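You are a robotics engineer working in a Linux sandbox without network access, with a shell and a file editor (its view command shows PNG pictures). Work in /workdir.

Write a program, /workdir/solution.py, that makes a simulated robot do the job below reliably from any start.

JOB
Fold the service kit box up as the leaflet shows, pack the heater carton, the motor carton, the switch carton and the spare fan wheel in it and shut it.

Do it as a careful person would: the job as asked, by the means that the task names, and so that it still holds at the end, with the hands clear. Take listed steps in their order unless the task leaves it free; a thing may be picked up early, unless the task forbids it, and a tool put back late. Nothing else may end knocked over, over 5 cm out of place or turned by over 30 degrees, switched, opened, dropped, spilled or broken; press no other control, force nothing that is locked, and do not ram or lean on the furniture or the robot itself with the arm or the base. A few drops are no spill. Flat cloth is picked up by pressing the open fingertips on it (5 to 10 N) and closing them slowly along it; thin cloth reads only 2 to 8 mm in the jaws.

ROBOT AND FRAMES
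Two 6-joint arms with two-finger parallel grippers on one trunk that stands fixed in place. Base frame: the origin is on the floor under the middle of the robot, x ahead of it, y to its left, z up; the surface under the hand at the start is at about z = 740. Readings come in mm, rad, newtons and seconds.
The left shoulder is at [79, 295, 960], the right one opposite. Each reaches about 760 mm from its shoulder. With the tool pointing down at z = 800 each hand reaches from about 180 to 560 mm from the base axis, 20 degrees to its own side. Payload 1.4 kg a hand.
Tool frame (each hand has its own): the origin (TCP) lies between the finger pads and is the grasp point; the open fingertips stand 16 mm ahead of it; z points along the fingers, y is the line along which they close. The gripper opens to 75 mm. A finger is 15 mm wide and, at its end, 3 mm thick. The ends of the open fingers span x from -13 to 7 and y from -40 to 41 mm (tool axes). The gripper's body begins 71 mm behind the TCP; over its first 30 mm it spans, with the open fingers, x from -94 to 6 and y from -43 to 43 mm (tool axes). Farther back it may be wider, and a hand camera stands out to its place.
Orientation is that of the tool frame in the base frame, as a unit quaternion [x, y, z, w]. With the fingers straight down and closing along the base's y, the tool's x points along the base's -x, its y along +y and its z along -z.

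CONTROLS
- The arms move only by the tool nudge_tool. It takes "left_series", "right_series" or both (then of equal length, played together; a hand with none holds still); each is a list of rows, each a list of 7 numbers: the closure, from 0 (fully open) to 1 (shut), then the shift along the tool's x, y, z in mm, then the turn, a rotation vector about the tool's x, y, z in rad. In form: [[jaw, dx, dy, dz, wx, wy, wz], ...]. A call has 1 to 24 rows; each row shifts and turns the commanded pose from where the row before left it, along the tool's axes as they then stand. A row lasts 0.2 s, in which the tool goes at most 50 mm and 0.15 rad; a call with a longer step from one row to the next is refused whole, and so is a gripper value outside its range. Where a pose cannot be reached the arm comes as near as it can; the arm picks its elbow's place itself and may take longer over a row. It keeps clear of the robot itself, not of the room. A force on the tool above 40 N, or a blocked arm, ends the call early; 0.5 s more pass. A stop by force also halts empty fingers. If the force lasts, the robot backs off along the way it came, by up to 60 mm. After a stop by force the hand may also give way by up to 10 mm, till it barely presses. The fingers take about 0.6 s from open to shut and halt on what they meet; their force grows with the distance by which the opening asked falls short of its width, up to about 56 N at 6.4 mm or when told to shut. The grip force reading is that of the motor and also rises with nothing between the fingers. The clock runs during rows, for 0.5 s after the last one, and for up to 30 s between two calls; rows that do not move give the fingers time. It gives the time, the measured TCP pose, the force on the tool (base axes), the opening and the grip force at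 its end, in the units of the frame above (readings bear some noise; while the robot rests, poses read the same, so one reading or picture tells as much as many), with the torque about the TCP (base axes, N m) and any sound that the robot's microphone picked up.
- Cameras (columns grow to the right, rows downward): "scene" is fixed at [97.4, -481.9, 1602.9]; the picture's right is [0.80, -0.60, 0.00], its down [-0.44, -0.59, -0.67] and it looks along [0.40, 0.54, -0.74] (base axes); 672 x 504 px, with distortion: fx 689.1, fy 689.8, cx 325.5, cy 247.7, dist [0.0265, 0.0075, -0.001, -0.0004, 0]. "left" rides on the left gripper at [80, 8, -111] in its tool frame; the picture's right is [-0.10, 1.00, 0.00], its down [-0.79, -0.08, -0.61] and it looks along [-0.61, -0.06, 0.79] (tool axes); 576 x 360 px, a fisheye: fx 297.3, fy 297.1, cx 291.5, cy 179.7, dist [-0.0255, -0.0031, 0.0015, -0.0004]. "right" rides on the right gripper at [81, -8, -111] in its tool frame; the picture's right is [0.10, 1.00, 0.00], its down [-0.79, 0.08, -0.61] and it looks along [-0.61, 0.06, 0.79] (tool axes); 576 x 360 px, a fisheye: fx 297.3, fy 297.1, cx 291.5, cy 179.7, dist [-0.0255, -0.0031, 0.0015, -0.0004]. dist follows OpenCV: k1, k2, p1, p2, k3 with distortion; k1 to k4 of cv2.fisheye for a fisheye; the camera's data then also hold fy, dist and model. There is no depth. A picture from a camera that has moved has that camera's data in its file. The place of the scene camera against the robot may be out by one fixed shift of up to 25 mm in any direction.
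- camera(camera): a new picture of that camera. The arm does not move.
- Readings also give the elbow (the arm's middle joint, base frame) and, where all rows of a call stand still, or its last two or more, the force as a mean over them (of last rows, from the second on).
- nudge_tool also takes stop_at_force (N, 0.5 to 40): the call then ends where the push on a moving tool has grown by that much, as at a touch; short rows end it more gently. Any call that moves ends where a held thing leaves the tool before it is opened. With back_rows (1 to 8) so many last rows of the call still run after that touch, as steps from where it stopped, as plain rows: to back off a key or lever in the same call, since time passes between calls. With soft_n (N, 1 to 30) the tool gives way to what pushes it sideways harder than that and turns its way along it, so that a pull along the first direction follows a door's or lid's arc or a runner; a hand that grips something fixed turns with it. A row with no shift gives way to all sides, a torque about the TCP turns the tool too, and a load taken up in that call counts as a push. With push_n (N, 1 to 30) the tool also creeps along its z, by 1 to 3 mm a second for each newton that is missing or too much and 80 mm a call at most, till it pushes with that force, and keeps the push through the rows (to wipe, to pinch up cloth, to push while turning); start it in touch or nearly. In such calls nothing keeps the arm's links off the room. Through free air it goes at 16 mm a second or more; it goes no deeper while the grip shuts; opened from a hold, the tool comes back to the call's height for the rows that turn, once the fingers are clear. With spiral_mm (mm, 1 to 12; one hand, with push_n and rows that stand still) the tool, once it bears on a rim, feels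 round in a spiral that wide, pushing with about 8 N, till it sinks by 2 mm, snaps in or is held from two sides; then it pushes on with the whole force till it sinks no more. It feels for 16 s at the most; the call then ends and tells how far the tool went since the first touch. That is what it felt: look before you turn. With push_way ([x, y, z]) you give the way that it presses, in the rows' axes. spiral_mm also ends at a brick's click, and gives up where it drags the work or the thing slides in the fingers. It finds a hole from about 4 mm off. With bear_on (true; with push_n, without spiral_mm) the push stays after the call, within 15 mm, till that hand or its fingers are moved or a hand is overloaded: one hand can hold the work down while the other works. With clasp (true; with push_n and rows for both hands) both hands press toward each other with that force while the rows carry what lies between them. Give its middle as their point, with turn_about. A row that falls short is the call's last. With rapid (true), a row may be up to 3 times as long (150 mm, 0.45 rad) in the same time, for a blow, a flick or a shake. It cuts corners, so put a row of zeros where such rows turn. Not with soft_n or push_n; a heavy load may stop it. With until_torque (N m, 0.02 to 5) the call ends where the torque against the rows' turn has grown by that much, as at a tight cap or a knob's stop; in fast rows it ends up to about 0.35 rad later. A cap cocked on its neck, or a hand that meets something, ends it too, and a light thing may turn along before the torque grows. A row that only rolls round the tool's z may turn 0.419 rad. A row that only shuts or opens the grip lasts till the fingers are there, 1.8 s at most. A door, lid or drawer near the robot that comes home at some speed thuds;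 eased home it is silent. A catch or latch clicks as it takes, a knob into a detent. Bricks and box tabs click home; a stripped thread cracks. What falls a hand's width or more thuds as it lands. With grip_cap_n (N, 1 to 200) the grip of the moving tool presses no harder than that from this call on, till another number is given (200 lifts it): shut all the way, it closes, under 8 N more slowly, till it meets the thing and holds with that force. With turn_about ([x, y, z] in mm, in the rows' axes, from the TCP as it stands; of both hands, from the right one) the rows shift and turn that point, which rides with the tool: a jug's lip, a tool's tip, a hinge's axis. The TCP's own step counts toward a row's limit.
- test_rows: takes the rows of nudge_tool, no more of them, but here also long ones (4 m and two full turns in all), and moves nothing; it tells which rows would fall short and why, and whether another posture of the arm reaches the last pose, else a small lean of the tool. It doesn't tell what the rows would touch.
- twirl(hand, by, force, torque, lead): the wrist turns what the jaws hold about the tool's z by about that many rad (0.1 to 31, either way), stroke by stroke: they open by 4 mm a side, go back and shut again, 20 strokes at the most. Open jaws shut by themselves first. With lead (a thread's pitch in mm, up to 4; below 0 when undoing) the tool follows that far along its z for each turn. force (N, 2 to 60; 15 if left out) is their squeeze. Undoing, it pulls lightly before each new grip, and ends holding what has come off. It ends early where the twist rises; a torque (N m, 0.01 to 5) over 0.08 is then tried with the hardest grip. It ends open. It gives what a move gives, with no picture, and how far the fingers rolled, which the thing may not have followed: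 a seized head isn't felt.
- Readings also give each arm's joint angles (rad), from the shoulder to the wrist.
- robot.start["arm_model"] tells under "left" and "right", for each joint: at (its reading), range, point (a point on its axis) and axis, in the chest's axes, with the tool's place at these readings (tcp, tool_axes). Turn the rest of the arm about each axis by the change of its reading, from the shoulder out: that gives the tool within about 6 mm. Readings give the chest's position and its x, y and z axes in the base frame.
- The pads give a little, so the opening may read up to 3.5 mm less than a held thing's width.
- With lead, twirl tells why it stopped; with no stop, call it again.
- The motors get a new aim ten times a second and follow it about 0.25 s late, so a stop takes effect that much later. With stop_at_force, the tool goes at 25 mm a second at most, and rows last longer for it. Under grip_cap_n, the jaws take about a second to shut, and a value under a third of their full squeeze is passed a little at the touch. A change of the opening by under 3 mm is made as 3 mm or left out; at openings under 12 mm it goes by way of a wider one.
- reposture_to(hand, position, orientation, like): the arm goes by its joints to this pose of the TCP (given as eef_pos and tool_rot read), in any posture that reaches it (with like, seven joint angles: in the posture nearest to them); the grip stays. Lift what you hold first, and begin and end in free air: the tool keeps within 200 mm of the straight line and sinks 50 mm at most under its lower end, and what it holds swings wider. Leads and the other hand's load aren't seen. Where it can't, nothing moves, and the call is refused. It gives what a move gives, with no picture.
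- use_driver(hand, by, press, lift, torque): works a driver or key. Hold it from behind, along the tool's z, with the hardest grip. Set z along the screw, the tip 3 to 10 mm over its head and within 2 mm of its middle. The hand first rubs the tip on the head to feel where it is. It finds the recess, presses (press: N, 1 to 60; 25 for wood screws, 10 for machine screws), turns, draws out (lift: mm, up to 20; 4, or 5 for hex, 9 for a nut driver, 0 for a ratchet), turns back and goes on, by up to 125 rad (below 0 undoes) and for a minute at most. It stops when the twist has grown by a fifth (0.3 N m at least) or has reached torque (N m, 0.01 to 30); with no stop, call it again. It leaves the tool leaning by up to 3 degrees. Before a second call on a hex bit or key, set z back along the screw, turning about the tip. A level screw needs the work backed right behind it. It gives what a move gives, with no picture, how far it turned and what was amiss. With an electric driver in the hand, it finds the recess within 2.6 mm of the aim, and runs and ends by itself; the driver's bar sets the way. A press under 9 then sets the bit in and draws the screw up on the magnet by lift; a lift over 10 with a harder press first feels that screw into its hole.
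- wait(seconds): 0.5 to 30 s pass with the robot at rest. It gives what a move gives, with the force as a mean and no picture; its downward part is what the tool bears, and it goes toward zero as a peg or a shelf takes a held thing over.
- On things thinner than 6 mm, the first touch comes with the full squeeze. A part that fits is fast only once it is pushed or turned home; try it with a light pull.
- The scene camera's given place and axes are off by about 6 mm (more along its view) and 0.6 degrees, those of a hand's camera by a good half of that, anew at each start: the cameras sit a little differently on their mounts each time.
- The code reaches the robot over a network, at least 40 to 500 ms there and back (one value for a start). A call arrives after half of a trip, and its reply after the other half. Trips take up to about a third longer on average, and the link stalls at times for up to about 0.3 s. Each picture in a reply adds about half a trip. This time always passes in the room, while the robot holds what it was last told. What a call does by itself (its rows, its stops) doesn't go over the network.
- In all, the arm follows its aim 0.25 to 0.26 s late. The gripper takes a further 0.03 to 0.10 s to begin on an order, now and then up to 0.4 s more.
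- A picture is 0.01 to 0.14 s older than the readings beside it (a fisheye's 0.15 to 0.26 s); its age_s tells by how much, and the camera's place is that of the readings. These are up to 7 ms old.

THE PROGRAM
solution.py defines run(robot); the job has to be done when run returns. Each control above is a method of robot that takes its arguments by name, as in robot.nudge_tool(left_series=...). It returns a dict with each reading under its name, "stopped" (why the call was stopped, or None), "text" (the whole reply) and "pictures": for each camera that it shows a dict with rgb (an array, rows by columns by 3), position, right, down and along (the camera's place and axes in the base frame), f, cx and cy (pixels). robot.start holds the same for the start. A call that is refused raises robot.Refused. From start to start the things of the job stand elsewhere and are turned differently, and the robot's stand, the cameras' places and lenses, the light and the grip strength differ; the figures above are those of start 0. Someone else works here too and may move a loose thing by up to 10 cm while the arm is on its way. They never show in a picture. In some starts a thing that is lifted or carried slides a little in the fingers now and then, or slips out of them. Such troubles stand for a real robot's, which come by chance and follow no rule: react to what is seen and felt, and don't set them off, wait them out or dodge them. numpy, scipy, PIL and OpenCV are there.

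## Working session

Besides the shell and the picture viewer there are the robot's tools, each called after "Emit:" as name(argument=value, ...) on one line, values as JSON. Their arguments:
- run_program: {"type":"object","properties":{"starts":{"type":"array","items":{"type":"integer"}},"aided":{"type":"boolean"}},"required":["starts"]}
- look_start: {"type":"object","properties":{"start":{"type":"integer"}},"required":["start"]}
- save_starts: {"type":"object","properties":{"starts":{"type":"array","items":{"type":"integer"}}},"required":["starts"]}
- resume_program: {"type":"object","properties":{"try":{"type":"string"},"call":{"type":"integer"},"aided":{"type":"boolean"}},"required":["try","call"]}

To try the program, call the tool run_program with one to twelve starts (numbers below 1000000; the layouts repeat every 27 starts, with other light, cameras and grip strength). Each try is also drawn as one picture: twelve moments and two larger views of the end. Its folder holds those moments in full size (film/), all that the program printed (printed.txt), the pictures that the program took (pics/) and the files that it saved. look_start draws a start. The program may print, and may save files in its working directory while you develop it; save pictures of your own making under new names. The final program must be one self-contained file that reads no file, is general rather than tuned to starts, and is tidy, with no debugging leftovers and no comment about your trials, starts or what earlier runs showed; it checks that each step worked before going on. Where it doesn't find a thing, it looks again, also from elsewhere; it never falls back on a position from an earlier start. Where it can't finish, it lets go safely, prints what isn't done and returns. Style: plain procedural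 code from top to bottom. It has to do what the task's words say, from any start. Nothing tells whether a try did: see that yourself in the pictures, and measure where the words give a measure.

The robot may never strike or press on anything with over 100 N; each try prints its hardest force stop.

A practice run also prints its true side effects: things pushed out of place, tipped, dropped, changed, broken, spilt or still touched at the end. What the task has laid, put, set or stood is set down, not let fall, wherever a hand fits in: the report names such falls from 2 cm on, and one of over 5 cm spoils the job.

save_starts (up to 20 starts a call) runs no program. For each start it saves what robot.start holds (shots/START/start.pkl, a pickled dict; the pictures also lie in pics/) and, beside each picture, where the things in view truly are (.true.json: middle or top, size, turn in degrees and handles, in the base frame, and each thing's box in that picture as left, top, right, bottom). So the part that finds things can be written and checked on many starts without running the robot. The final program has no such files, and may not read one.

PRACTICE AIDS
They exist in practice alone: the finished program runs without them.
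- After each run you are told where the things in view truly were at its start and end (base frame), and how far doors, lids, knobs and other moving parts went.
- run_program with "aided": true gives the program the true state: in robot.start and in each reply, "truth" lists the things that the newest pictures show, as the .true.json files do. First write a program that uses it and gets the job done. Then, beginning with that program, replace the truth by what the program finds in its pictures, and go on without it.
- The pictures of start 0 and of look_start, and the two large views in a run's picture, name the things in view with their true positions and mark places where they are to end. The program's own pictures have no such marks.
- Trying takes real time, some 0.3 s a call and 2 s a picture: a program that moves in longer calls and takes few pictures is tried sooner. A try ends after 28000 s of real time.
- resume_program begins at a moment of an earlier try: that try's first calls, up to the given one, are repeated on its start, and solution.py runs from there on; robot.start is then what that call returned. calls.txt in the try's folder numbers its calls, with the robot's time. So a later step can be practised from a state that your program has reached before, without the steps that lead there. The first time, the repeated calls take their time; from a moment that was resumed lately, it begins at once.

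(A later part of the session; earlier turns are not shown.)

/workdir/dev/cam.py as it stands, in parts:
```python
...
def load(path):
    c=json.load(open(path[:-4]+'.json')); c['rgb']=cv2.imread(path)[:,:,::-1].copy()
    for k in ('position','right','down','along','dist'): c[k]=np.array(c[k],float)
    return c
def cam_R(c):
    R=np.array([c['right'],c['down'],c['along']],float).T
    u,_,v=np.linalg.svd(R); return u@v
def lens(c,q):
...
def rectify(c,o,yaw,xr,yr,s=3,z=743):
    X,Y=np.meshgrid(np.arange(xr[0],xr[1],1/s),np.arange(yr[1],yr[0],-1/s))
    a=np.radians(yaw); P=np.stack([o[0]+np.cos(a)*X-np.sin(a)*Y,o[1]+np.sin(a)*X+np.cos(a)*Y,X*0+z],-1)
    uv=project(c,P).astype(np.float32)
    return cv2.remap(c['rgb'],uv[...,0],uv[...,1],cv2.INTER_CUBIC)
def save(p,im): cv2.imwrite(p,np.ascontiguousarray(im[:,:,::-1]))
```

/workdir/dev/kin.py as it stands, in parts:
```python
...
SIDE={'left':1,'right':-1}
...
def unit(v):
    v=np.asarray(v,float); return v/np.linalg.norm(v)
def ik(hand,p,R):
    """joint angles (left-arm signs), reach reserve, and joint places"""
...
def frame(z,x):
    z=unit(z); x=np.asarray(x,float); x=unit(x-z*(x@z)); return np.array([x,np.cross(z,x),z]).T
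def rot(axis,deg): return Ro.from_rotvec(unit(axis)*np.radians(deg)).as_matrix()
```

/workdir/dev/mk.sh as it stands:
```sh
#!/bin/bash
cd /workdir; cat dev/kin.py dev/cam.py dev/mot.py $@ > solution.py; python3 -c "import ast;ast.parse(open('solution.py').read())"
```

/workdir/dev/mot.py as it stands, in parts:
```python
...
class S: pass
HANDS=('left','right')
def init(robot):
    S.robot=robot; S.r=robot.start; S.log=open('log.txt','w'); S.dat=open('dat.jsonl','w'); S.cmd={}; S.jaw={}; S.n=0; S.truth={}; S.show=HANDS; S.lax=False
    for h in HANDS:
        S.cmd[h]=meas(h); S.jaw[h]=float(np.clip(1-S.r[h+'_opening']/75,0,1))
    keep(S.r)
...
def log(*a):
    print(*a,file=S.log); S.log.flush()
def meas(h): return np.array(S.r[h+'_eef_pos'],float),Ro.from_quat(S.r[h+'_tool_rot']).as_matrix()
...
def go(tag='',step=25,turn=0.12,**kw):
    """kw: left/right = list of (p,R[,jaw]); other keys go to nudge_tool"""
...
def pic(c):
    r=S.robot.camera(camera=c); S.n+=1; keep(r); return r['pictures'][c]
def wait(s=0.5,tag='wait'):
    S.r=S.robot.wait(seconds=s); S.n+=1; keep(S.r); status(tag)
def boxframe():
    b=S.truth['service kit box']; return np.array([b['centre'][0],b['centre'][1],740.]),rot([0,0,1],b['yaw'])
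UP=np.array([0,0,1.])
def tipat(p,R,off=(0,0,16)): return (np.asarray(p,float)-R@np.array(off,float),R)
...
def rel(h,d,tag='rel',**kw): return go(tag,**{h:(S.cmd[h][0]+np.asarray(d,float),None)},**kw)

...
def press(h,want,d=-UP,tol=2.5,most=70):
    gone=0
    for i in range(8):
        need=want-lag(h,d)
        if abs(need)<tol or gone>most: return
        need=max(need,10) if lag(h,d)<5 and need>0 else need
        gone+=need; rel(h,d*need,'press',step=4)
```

```bash
cd /workdir; cat $(ls -d runs/* | tail -1)/log.txt | cut -c1-200
```

```text
#1 over l:[284,211,810] e[-2,1,1] F[-3,-2,0] o75 r:[388,114,784] e[0,0,0] F[1,0,1] o0 | 396 168 742 y163 t0 
#2 over l:[287,210,756] e[1,0,2] F[0,0,3] o75 r:[387,114,783] e[0,0,0] F[0,1,0] o0 | 396 168 742 y163 t0 
#4 press l:[288,210,756] e[1,0,2] F[-1,0,1] o75 r:[387,114,767] e[0,0,6] F[0,0,3] o0 | 396 168 741 y163 t0 
#5 press l:[288,210,756] e[1,0,2] F[-1,0,1] o75 r:[389,116,766] e[2,2,21] F[-3,-4,8] o0 | 397 170 741 y163 t0 
#6 rel l:[296,208,756] e[0,1,1] F[-4,1,1] o75 | 397 170 741 y163 t0 
#7 rel l:[302,206,754] e[-4,2,0] F[-2,1,0] o75 | 398 171 741 y163 t0 
#9 rel l:[302,206,758] e[-7,3,-4] F[0,1,-2] o75 | 398 171 741 y163 t0 rs=3
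#10 rel l:[303,207,763] e[-10,5,-5] F[-1,1,-3] o75 | 400 172 742 y163 t0 rs=4
#11 rel l:[304,208,768] e[-13,7,-8] F[-2,1,-4] o75 | 403 173 743 y162 t1 rs=5 bw=1 lbe=1
#12 rel l:[305,208,774] e[-15,8,-9] F[0,2,-3] o75 | 405 174 744 y162 t2 rs=7 bw=2 lbe=2
#13 rel l:[326,202,791] e[1,4,1] F[0,1,-2] o75 | 405 174 741 y161 t0 rs=0 lbe=1
#15 rel l:[295,208,789] e[-1,1,-1] F[2,-1,-1] o75 | 405 174 741 y161 t0 rs=0 lbe=1
#16 wait l:[295,208,789] e[-1,1,-1] F[1,-2,-1] o75 | 405 174 741 y161 t0 rs=0 lbe=1
#17 rel l:[324,200,791] e[0,2,1] F[-5,1,0] o75 | 405 174 741 y161 t0 rs=0 lbe=1
#18 rel l:[334,197,793] e[0,2,1] F[-4,0,1] o75 | 405 174 741 y161 t0 rs=0 lbe=1
#19 rel l:[344,194,795] e[0,2,1] F[-3,1,2] o75 | 405 174 741 y161 t0 rs=0 lbe=1
#20 rel l:[353,192,796] e[0,2,1] F[-4,1,0] o75 | 405 174 741 y161 t0 rs=0 lbe=1
#21 rel l:[363,188,799] e[0,1,1] F[-2,1,-1] o75 | 405 174 741 y161 t0 rs=0 lbe=1
#23 rel l:[325,198,798] e[0,0,0] F[2,-2,-1] o75 | 405 174 741 y161 t0 rs=0 lbe=1
#24 wait l:[324,198,797] e[0,0,-1] F[1,-1,0] o75 | 405 174 741 y161 t0 rs=0 lbe=1
#25 rel l:[363,188,799] e[0,1,1] F[-4,2,0] o75 | 405 174 741 y161 t0 rs=0 lbe=1
#26 rel l:[373,185,800] e[1,2,2] F[-2,0,0] o75 | 405 174 741 y161 t0 rs=0 lbe=1
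#27 rel l:[382,182,800] e[1,2,2] F[-2,1,0] o75 | 405 174 741 y161 t0 lbe=1 rs=0
#28 rel l:[391,179,800] e[0,2,3] F[-3,0,0] o75 | 405 174 741 y161 t0 lbe=1 rs=0
#31 rel l:[335,196,799] e[1,1,1] F[3,-1,-1] o75 | 405 174 741 y161 t0 rs=0 lbe=1
#32 wait l:[335,196,798] e[1,1,1] F[0,0,0] o75 | 405 174 741 y161 t0 rs=0 lbe=1
#33 wait l:[334,196,798] e[0,1,1] F[0,-1,0] o75 | 406 175 741 y161 t0 rs=0 lbe=1
```

```bash
cd /workdir; cat >> dev/mot.py <<'E'
def servo(h,p,R=None,n=3,tol=2.5,cap=45,tag='servo',step=8):
    for i in range(n):
        e=p-meas(h)[0]
        if i and np.linalg.norm(e)<tol: return
        c=S.cmd[h][0]+e; d=c-p
        if np.linalg.norm(d)>cap: c=p+unit(d)*cap
        go(tag,step=step,**{h:(c,R)})
E
cat > dev/e1.py <<'E'
def run(robot):
    init(robot); S.show=HANDS
    o,B=boxframe(); W=lambda x,y,z=0:o+B@np.array([x,y,z],float)
    inward=B@np.array([-1.,0,0]); along=np.cross(UP,inward)
    e=np.radians(66); RL=frame(inward*np.cos(e)-UP*np.sin(e),-along)
    sgn=-np.sign(RL[2,1]); off=(3,sgn*37.5,16)
    go('over',left=(*tipat(W(146,-5,40),RL,off),0.0))
    go('over',left=(*tipat(W(146,-5,-18),RL,off),0.0),step=6)
    press('right',45);  S.show=('left',)
    for ph in (0,8,16,26,38,None,50,65,80,None,95,110,None,125,140,None):
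        o,B=boxframe()
        if ph is None:
            pic('left'); p=meas('left')[0]; go('back',left=(p-inward*45-UP*0,None),step=8); wait(1); go('fwd',left=(p-inward*5,None),step=8); continue
        a=np.radians(ph)
        if ph<66: tip=W(86.5+50*np.cos(a),-5,50*np.sin(a))+RL[:,2]*20
        else: tip=W(86.5+32*np.cos(a)+2*np.sin(a),-5,32*np.sin(a))
        servo('left',tipat(tip,RL,off)[0],n=2,tag=f's{ph}')
    rel('left',-inward*40); wait(10)
E
dev/mk.sh dev/e1.py
```

```text
(no output)
```

Emit:
resume_program(try="011_start0", call=14, aided=true)

```text
start 0: the program ran to its end; ended at 84 s after 38 calls; force stops 0; side effects: svc box is still touched; picture: runs/013_start0/film.png
truly, at the start (base frame, mm): service kit box middle [467.0, 147.0, 741.0], turned 162.0 degrees; heater carton middle [605.0, 404.0, 753.0], turned 41.0 degrees; service kit box inside top [466.0, 146.0, 743.0], turned 162.0 degrees; motor carton middle [699.0, 87.0, 753.0], turned 119.0 degrees; switch carton middle [654.0, -62.0, 751.0], turned -114.0 degrees; spare fan wheel middle [519.0, -305.0, 748.0], turned -149.0 degrees; yellow banded nozzle middle [370.0, -550.0, 763.0], turned -90.0 degrees; blue banded nozzle middle [445.0, -590.0, 767.0], turned -90.0 degrees; red banded nozzle middle [370.0, -630.0, 767.0], turned -90.0 degrees; service kit box right side middle [361.0, 182.0, 741.0], turned to 0.0 degrees (shut 90.0, open 0.0); service kit box right front ear middle [391.0, 272.0, 741.0], turned to -0.0 degrees (shut 90.0, open 0.0); service kit box right back ear middle [332.0, 94.0, 741.0], turned to 0.0 degrees (shut 90.0, open 0.0); green banded nozzle middle [445.0, -680.0, 770.0], turned -90.0 degrees; service kit box front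 wall middle [496.0, 237.0, 741.0], turned to -0.0 degrees (shut 90.0, open 0.0); white banded nozzle middle [370.0, -710.0, 770.0], turned -90.0 degrees; service kit box wall top middle [505.0, 263.0, 741.0], turned to -0.0 degrees (shut 90.0, open 0.0)
truly, at the end (base frame, mm): service kit box middle [425.0, 189.0, 741.0], turned 161.0 degrees; heater carton middle [605.0, 404.0, 753.0], turned 41.0 degrees; service kit box inside top [425.0, 187.0, 743.0], turned 161.0 degrees; motor carton middle [699.0, 87.0, 753.0], turned 119.0 degrees; switch carton middle [654.0, -62.0, 751.0], turned -114.0 degrees; spare fan wheel middle [519.0, -305.0, 748.0], turned -149.0 degrees; service kit box back wall middle [395.0, 100.0, 741.0], turned to 0.0 degrees (shut 90.0, open 0.0); service kit box right side middle [320.0, 224.0, 742.0], turned to 0.1 degrees (shut 90.0, open 0.0); service kit box left back ear middle [501.0, 65.0, 742.0], turned to 0.9 degrees (shut 90.0, open 0.0); service kit box right front ear middle [350.0, 314.0, 742.0], turned to 0.1 degrees (shut 90.0, open 0.0); service kit box left side middle [531.0, 153.0, 742.0], turned to 0.0 degrees (shut 90.0, open 0.0); service kit box right back ear middle [290.0, 135.0, 742.0], turned to 1.0 degrees (shut 90.0, open 0.0); service kit box lid middle [367.0, 16.0, 742.0], turned to -0.0 degrees (shut 90.0, open 0.0); service kit box front wall middle [455.0, 277.0, 742.0], turned to 0.1 degrees (shut 90.0, open 0.0); service kit box wall top middle [464.0, 304.0, 742.0], turned to -0.1 degrees (shut 90.0, open 0.0); service kit box left lid wing middle [461.0, -19.0, 742.0], turned to 0.0 degrees (shut 90.0, open 0.0)
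truly, parts that move: service kit box right side turns from 90 (shut) to 0 (open) degrees: 0 at the start, 0 to 13.6 on the way, 0.1 at the end; service kit box right front ear turns from 90 (shut) to 0 (open) degrees: -0 at the start, -0 to 0.1 on the way, 0.1 at the end; service kit box right back ear turns from 90 (shut) to 0 (open) degrees: 0 at the start, 0 to 3.1 on the way, 1 at the end; service kit box front wall turns from 90 (shut) to 0 (open) degrees: -0 at the start, -0 to 0.1 on the way, 0.1 at the end; service kit box wall top turns from 90 (shut) to 0 (open) degrees: -0 at the start, -0.1 to -0 on the way, -0.1 at the end; service kit box back wall turns from 90 (shut) to 0 (open) degrees: -0 at the start, -0 to 4.1 on the way, 0 at the end; service kit box left back ear turns from 90 (shut) to 0 (open) degrees: 0 at the start, 0 to 3.9 on the way, 0.9 at the end; service kit box left side turns from 90 (shut) to 0 (open) degrees: 0 at the start, 0 to 0 on the way, 0 at the end
```

```bash
cd /workdir; cat $(ls -d runs/* | tail -1)/log.txt | cut -c1-200
```

```text
#1 over l:[284,211,811] e[-2,1,1] F[-2,-2,-1] o75 r:[388,114,784] e[0,0,0] F[1,0,1] o0 | 396 168 742 y163 t0 
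#2 over l:[286,211,754] e[1,1,2] F[-1,0,2] o75 r:[387,114,783] e[0,0,-1] F[-1,1,1] o0 | 396 168 742 y163 t0 
#3 press l:[286,211,754] e[1,1,2] F[0,0,1] o75 r:[391,118,766] e[3,4,28] F[-3,-5,10] o0 | 399 172 741 y163 t0 
#4 press l:[286,211,754] e[1,1,2] F[0,0,2] o75 r:[397,125,765] e[10,11,44] F[-6,-6,15] o0 | 405 180 741 y163 t0 
#5 s0 l:[310,217,751] e[0,1,2] F[-2,-1,2] o75 | 405 180 741 y163 t0 
#6 s8 l:[309,217,756] e[-3,1,-1] F[1,-1,-3] o75 | 405 180 741 y163 t0 rs=1
#7 s8 l:[309,217,757] e[-5,2,-3] F[0,0,-1] o75 | 405 180 741 y163 t0 rs=2
#8 s16 l:[309,218,763] e[-10,3,-5] F[-2,0,-2] o75 | 406 181 741 y163 t0 rs=4
#9 s16 l:[310,218,764] e[-13,4,-7] F[-2,1,-4] o75 | 407 181 741 y163 t0 rs=5
#10 s26 l:[313,220,770] e[-18,8,-10] F[-2,1,-4] o75 | 411 183 741 y162 t0 rs=8
#11 s26 l:[315,220,772] e[-22,11,-12] F[-3,3,-2] o75 | 412 184 742 y162 t0 rs=9
#12 s38 l:[325,220,780] e[-25,11,-14] F[-3,2,-4] o75 | 423 186 746 y162 t4 rs=12 bw=4 lbe=4 rbe=3
#13 s38 l:[326,220,781] e[-28,11,-15] F[-4,3,-3] o75 | 423 186 746 y162 t4 rs=14 bw=4 lbe=4 rbe=3
#15 back l:[282,234,781] e[-1,1,0] F[2,-1,0] o75 | 424 187 741 y161 t0 lbe=1 rbe=1
#16 wait l:[282,234,781] e[-1,1,0] F[1,-1,-1] o75 | 424 187 741 y161 t0 lbe=1 rbe=1
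#17 fwd l:[320,222,784] e[-1,1,2] F[-4,3,1] o75 | 424 187 741 y161 t0 lbe=1 rbe=1
#18 s50 l:[349,223,789] e[-1,1,2] F[-2,-1,1] o75 | 424 187 741 y161 t0 lbe=1 rbe=1
#19 s65 l:[359,220,797] e[-1,3,2] F[2,1,-2] o75 | 424 187 741 y161 t0 lbe=1 rbe=1
#20 s80 l:[363,216,800] e[-2,2,1] F[-1,1,-1] o75 | 424 187 741 y161 t0 lbe=1 rbe=1
#22 back l:[320,231,801] e[-1,1,0] F[4,-2,-2] o75 | 424 187 741 y161 t0 lbe=1 rbe=1
#23 wait l:[319,231,801] e[-1,1,0] F[1,0,0] o75 | 424 187 741 y161 t0 lbe=1 rbe=1
#24 fwd l:[358,220,802] e[-1,2,2] F[-3,1,1] o75 | 424 187 741 y161 t0 lbe=1 rbe=1
#25 s95 l:[371,214,802] e[-2,2,3] F[-2,0,1] o75 | 424 187 741 y161 t0 lbe=1 rbe=1
#26 s110 l:[379,212,799] e[-2,3,2] F[-2,0,1] o75 | 424 188 741 y161 t0 lbe=1 rbe=1
#28 back l:[336,227,799] e[-1,1,0] F[2,-1,-1] o75 | 425 188 741 y161 t0 lbe=1 rbe=1
#29 wait l:[335,226,799] e[-1,1,0] F[1,-1,-1] o75 | 425 188 741 y161 t0 lbe=1 rbe=1
#30 fwd l:[373,216,801] e[-2,2,2] F[-4,1,0] o75 | 425 188 741 y161 t0 lbe=1 rbe=1
#31 s125 l:[387,211,796] e[-2,3,2] F[-1,1,0] o75 | 425 188 741 y161 t0 lbe=1 rbe=1
#32 s140 l:[394,208,790] e[-3,2,2] F[-2,-1,1] o75 | 425 188 741 y161 t0 lbe=1 rbe=1
#34 back l:[350,223,790] e[-1,2,0] F[3,-1,-3] o75 | 425 188 741 y161 t0 lbe=1 rbe=1
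#35 wait l:[350,223,790] e[-1,2,-1] F[0,0,-1] o75 | 425 188 741 y161 t0 lbe=1 rbe=1
#36 fwd l:[388,212,792] e[-1,2,2] F[-2,1,1] o75 | 425 188 741 y161 t0 lbe=1 rbe=1
#37 rel l:[350,222,789] e[-1,1,-1] F[2,0,-1] o75 | 425 188 741 y161 t0 lbe=1 rbe=1
#38 wait l:[349,222,789] e[-2,1,-1] F[1,0,0] o75 | 425 189 741 y161 t0 lbe=1 rbe=1
```

```bash
cd /workdir; cat >> dev/kin.py <<'E'
def fk(hand,q):
    """tool pose, and the axes and points of the joints"""
    base=np.array([60.,300.*SIDE[hand],960.]); up=np.array([0,0,1.])
    e=np.array([np.cos(q[0]),-np.sin(q[0]),0]); a=np.array([-e[1],e[0],0])
    dr=lambda t:np.sin(t)*e+np.cos(t)*up
    p2=base+20*e; p3=p2+264*dr(q[1]); p4=p3+252.3*dr(q[1]+q[2]-0.2402); d=dr(q[1]+q[2]+q[3]); w=p4+74*d
    x0=np.cross(a,d); z=d*np.cos(q[4])+a*np.sin(q[4]); x=x0*np.cos(q[5])-np.cross(z,x0)*np.sin(q[5])
    R=np.array([x,np.cross(z,x),z]).T
    return w+166.2*z+44.4*x,R,np.array([-up,a,a,a,-x0,-z]),np.array([base,p2,p3,p4,w,w])
def jac(hand,q,p):
    _,_,ax,pt=fk(hand,q); return np.vstack([np.cross(ax,(p-pt)/1000).T,ax.T])
E
python3 - <<'E'
import sys,json,glob; sys.path.insert(0,'dev')
from kin import *
np.set_printoptions(precision=3,suppress=True,linewidth=200)
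D=[];T=[]
for f in glob.glob('runs/01[123]*/dat.jsonl'):
    for l in open(f):
        d=json.loads(l); r=d['r']
        for h in SIDE:
            p=np.array(r[h+'_eef_pos']); R=Ro.from_quat(r[h+'_tool_rot']).as_matrix()
            q=ik(h,p,R)[0]; qc=ik(h,np.array(d['cmd'][h][0]),np.array(d['cmd'][h][1]))[0]
            assert np.linalg.norm(fk(h,q)[0]-p)<0.01 and np.abs(fk(h,q)[1]-R).max()<1e-5
            tau=-jac(h,q,p).T@np.r_[r[h+'_force'],r[h+'_ft_torque']]
            D.append(qc-q);T.append(tau)
            if '013' in f and d['n'] in (3,4,9,13,16,17,18,22): print(d['n'],h,(qc-q),tau)
D=np.array(D);T=np.array(T)
for j in range(6):
    k=D[:,j]@T[:,j]/(D[:,j]@D[:,j]); print(j,k,np.std(T[:,j]-k*D[:,j]),np.std(T[:,j]))
E
```

```text
3 left [ 0.     0.016 -0.004 -0.006 -0.005 -0.005] [-0.093  0.167  0.011  0.025  0.115 -0.017]
3 right [-0.     0.055  0.009 -0.041  0.001  0.   ] [-0.352  3.873  0.877 -0.719  0.049  0.019]
4 left [-0.     0.016 -0.004 -0.005 -0.005 -0.006] [-0.041  0.447  0.486  0.254  0.112 -0.02 ]
4 right [-0.001  0.079  0.026 -0.052  0.001 -0.001] [ 0.317  5.837  1.417 -0.925 -0.13   0.03 ]
9 left [ 0.002 -0.004 -0.021 -0.017 -0.011  0.001] [ 0.141 -1.227 -1.426 -0.639 -0.307  0.189]
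9 right [-0.001  0.077  0.026 -0.041  0.001 -0.002] [ 0.314  6.327  2.175 -0.409 -0.147  0.052]
13 left [ 0.003 -0.002 -0.034 -0.064 -0.038  0.015] [ 0.323 -1.62  -2.652 -1.214 -0.433  0.303]
13 right [-0.005  0.068  0.029  0.017  0.018 -0.004] [-0.25   5.747  2.254 -0.007  0.089  0.006]
16 left [ 0.     0.008 -0.008  0.001 -0.005 -0.01 ] [-0.049  0.03   0.301  0.157  0.057 -0.084]
16 right [-0.004  0.067  0.028  0.023  0.02  -0.003] [0.035 5.575 2.345 0.119 0.017 0.005]
17 left [ 0.005  0.019 -0.013  0.003  0.001 -0.001] [ 0.298 -0.383 -1.55  -0.784 -0.172  0.221]
17 right [-0.004  0.067  0.028  0.024  0.018 -0.005] [ 0.348  5.013  1.913 -0.06  -0.073  0.013]
18 left [ 0.004  0.015 -0.015  0.01  -0.002 -0.006] [-0.325 -0.055 -0.632 -0.321  0.208  0.055]
18 right [-0.004  0.067  0.028  0.024  0.018 -0.005] [ 0.155  4.833  1.859 -0.055 -0.009  0.017]
22 left [ 0.002  0.007 -0.002 -0.007 -0.005 -0.006] [-0.088  0.159  1.325  0.742 -0.008 -0.175]
22 right [-0.004  0.068  0.025  0.028  0.019 -0.004] [-0.476  5.039  1.757 -0.185  0.151 -0.085]
0 9.255174454623411 0.27018002590824713 0.27277254825950176
1 76.22230557214274 0.6662762009081249 2.378533723021716
2 78.94132963822094 0.5656510143166574 1.298149187063556
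3 12.882939599628049 0.42206440156747954 0.49371007680534384
4 5.312110007039896 0.1321842255593318 0.1438016113424893
5 7.623537878278039 0.06637943384216959 0.08141203924374327
```

```bash
cd /workdir
cat > dev/box.py <<'E'
import numpy as np, cv2
from scipy.spatial.transform import Rotation as Ro
TH=3.0
def mirror(half): return half+[(-x,y) for x,y in half[::-1]]
# name: (parent, hinge point, hinge axis, outline in the flat blank)
PANELS={'floor':(None,None,None,mirror([(86.5,-69),(86.5,69)])),
 'front':('floor',(0,-69),(-1,0),mirror([(86.5,-118),(86.5,-69)])),
 'top':('front',(0,-118),(-1,0),mirror([(82.5,-125),(82.5,-118)])),
 'inner':('top',(0,-125),(-1,0),mirror([(30,-170),(31.5,-173),(62.5,-173),(64,-170),(80,-170),(82,-125)])),
 'back':('floor',(0,69),(1,0),mirror([(85.5,69),(85.5,118)])),
 'lid':('back',(0,118),(1,0),mirror([(82,118),(82,246)])),
 'flap':('lid',(0,246),(1,0),mirror([(77,246),(65.5,286)]))}
for s,n in ((1,'R'),(-1,'L')):
    m=lambda pts:[(s*x,y) for x,y in pts][::s]
    PANELS['side'+n]=('floor',(s*86.5,0),(0,-s),m([(86.5,-65.5),(135,-65.5),(135,65.5),(86.5,65.5)]))
    PANELS['fear'+n]=('side'+n,(0,-65.5),(-1,0),m([(88.5,-124),(123,-124),(133.5,-103),(133.5,-65.5),(88.5,-65.5)]))
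    PANELS['bear'+n]=('side'+n,(0,65.5),(1,0),m([(88.5,65.5),(133.5,65.5),(133.5,101),(123,121),(88.5,121)]))
    PANELS['wing'+n]=('lid',(s*82,0),(0,-s),m([(82,124),(91,127),(101,135),(112,150),(122,169),(122,224),(82,239)]))
SLOTS=[[(s*x,y) for x,y in [(29,-62.5),(29,-58),(65,-58),(65,-62.5)]][::s] for s in (1,-1)]
E
cat > dev/t1.py <<'E'
import sys,glob; sys.path.insert(0,'/workdir/dev')
from cam import *; from box import *; from kin import *
from scipy.ndimage import map_coordinates, gaussian_filter
def outline(step=6):
    P=[];N=[]
    polys=[np.array(v[3],np.float32) for v in PANELS.values()]
    for poly in polys+[np.array(s,np.float32) for s in SLOTS]:
        for a,b in zip(poly,np.roll(poly,-1,0)):
            L=np.linalg.norm(b-a)
            if L<8: continue
            n=np.array([b[1]-a[1],a[0]-b[0]])/L
            for t in (np.arange(int(L/step))+0.5)/int(L/step):
                p=a+(b-a)*t
                if any(p is not None and poly is q for q in polys) and any(cv2.pointPolygonTest(q,tuple(map(float,p+n*d)),False)>=0 for q in polys for d in (1,4)): continue
                P.append([*p,3]);N.append([*n,0])
    return np.array(P,float),np.array(N,float)
P,N=outline()
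def fit(c,Rc,pc,ranges=(25,12,6,3,3)):
    im=c['rgb'].astype(np.float32); g=gaussian_filter(im[...,0],0.6); ok=gaussian_filter(im[...,0]-im[...,2]*1.15,1)
    for rg in ranges:
        f=lambda R,p,X:lens(c,(X-p)@R)
        u=f(Rc,pc,P); t=f(Rc,pc,P+np.cross(N,[0,0,1]))-u; n=np.c_[t[:,1],-t[:,0]]; n/=np.linalg.norm(n,axis=1)[:,None]; n*=np.sign(((f(Rc,pc,P+N)-u)*n).sum(1))[:,None]
        s=np.arange(-rg,rg+.01,.25); smp=lambda I,d:map_coordinates(I,[(u[:,1,None]+n[:,1,None]*(s+d)),(u[:,0,None]+n[:,0,None]*(s+d))],order=1,cval=0)
        sc=(smp(g,-.75)-smp(g,.75))*(smp(ok,-2.5)>20)*(smp(g,2.5)>0)
        k=sc.argmax(1); d=s[k]; good=(sc.max(1)>20)&(k>0)&(k<len(s)-1)&(smp(im[...,1]-im[...,0],4)[np.arange(len(k)),k]>10)
        tg=u+n*d[:,None]
        for it in range(5):
            r=((f(Rc,pc,P)-tg)*n).sum(1); J=[]
            for j in range(6):
                e=np.zeros(6); e[j]=1e-3 if j<3 else 1e-1
                J.append((((f(Ro.from_rotvec(e[:3]).as_matrix()@Rc,pc+e[3:],P)-tg)*n).sum(1)-r)/e[j])
            J=np.array(J).T; w=good/(1+(r/(rg/4))**2)
            x=-np.linalg.solve(J.T@(J*w[:,None])+np.diag([100]*3+[.01]*3),J.T@(w*r)); Rc=Ro.from_rotvec(x[:3]).as_matrix()@Rc; pc=pc+x[3:]
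    return Rc,pc,good,r
if __name__=='__main__':
    acc=[]
    for f,o,yaw in [('runs/004_start5/pics/009_left.png',(423,6),172),('runs/004_start5/pics/002_right.png',(423,6),172),('runs/004_start5/pics/003_left.png',(423,6),172),('runs/009_start5/pics/033_left.png',(392,22),172),('shots/0/pics/000_left.png',(467,147),162),('shots/5/pics/000_right.png',(423,6),172),('shots/13/pics/000_right.png',(434,150),177),('shots/8/pics/000_left.png',(424,187),26)]:
        c=load(f); B=rot([0,0,1],yaw); o=np.array([*o,740.])
        R0,p0=B.T@cam_R(c),B.T@(c['position']-o)
        R,p,good,r=fit(c,R0,p0)
        tip=np.array([0,-18,148.])
        print(f[-28:],good.sum(),np.round(np.median(np.abs(r[good])),2),'rot',np.round(np.degrees(B@Ro.from_matrix(R@R0.T).as_rotvec()),1),'cam',np.round(B@(p-p0),1),'tip',np.round(B@(p+R@tip-p0-R0@tip),1))
        c.update(position=p,right=R[:,0],down=R[:,1],along=R[:,2])
        acc.append(rectify(c,(0,0),0,(-150,150),(-190,300),4,z=3))
    def draw(im):
        im=im.copy()
        for q in [v[3] for v in PANELS.values()]+SLOTS: cv2.polylines(im,[np.round((np.array(q)*[1,-1]+[150,300])*4*16).astype(np.int32)],True,(0,0,255),1,cv2.LINE_AA,4)
        return im
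    save('v/a.png',np.hstack([draw(acc[0])[680:,600:],draw(acc[7])[:1280,600:],draw(acc[6])[:1280,:600]]))
E
python3 dev/t1.py
```

```text
004_start5/pics/009_left.png 131 0.24 rot [ 0.3 -1.8  1.8] cam [-7.1 -0.5 -4.9] tip [-0.8  0.  -5.4]
04_start5/pics/002_right.png 84 0.23 rot [ 2.  -1.2 -1.4] cam [-8.6 -5.4  7.6] tip [-4.6 -1.2  9.5]
004_start5/pics/003_left.png 133 0.24 rot [ 1.  -1.6  1.4] cam [-1.  -6.5 -8. ] tip [ 2.8 -2.5 -5.9]
009_start5/pics/033_left.png 97 0.2 rot [-1.  -1.5  1.2] cam [-5.8 -1.2 -7.1] tip [-1.3 -1.7 -4. ]
shots/0/pics/000_left.png 192 0.23 rot [-1.3  0.3  2.1] cam [ 3.9 -2.6 -2.4] tip [ 3.4 -2.7 -2.7]
shots/5/pics/000_right.png 196 0.24 rot [ 2.4 -0.9 -2.2] cam [-8.8  5.2 -3. ] tip [-6.5  7.7 -1.4]
shots/13/pics/000_right.png 172 0.25 rot [-1.1  2.5 -0.9] cam [10.7 -3.4 -1.2] tip [ 5.2 -7.1 -4.5]
shots/8/pics/000_left.png 146 0.23 rot [ 0.9 -4.1  0.7] cam [-11.2  -8.8  -3.1] tip [-2.  -5.8  2.3]
```

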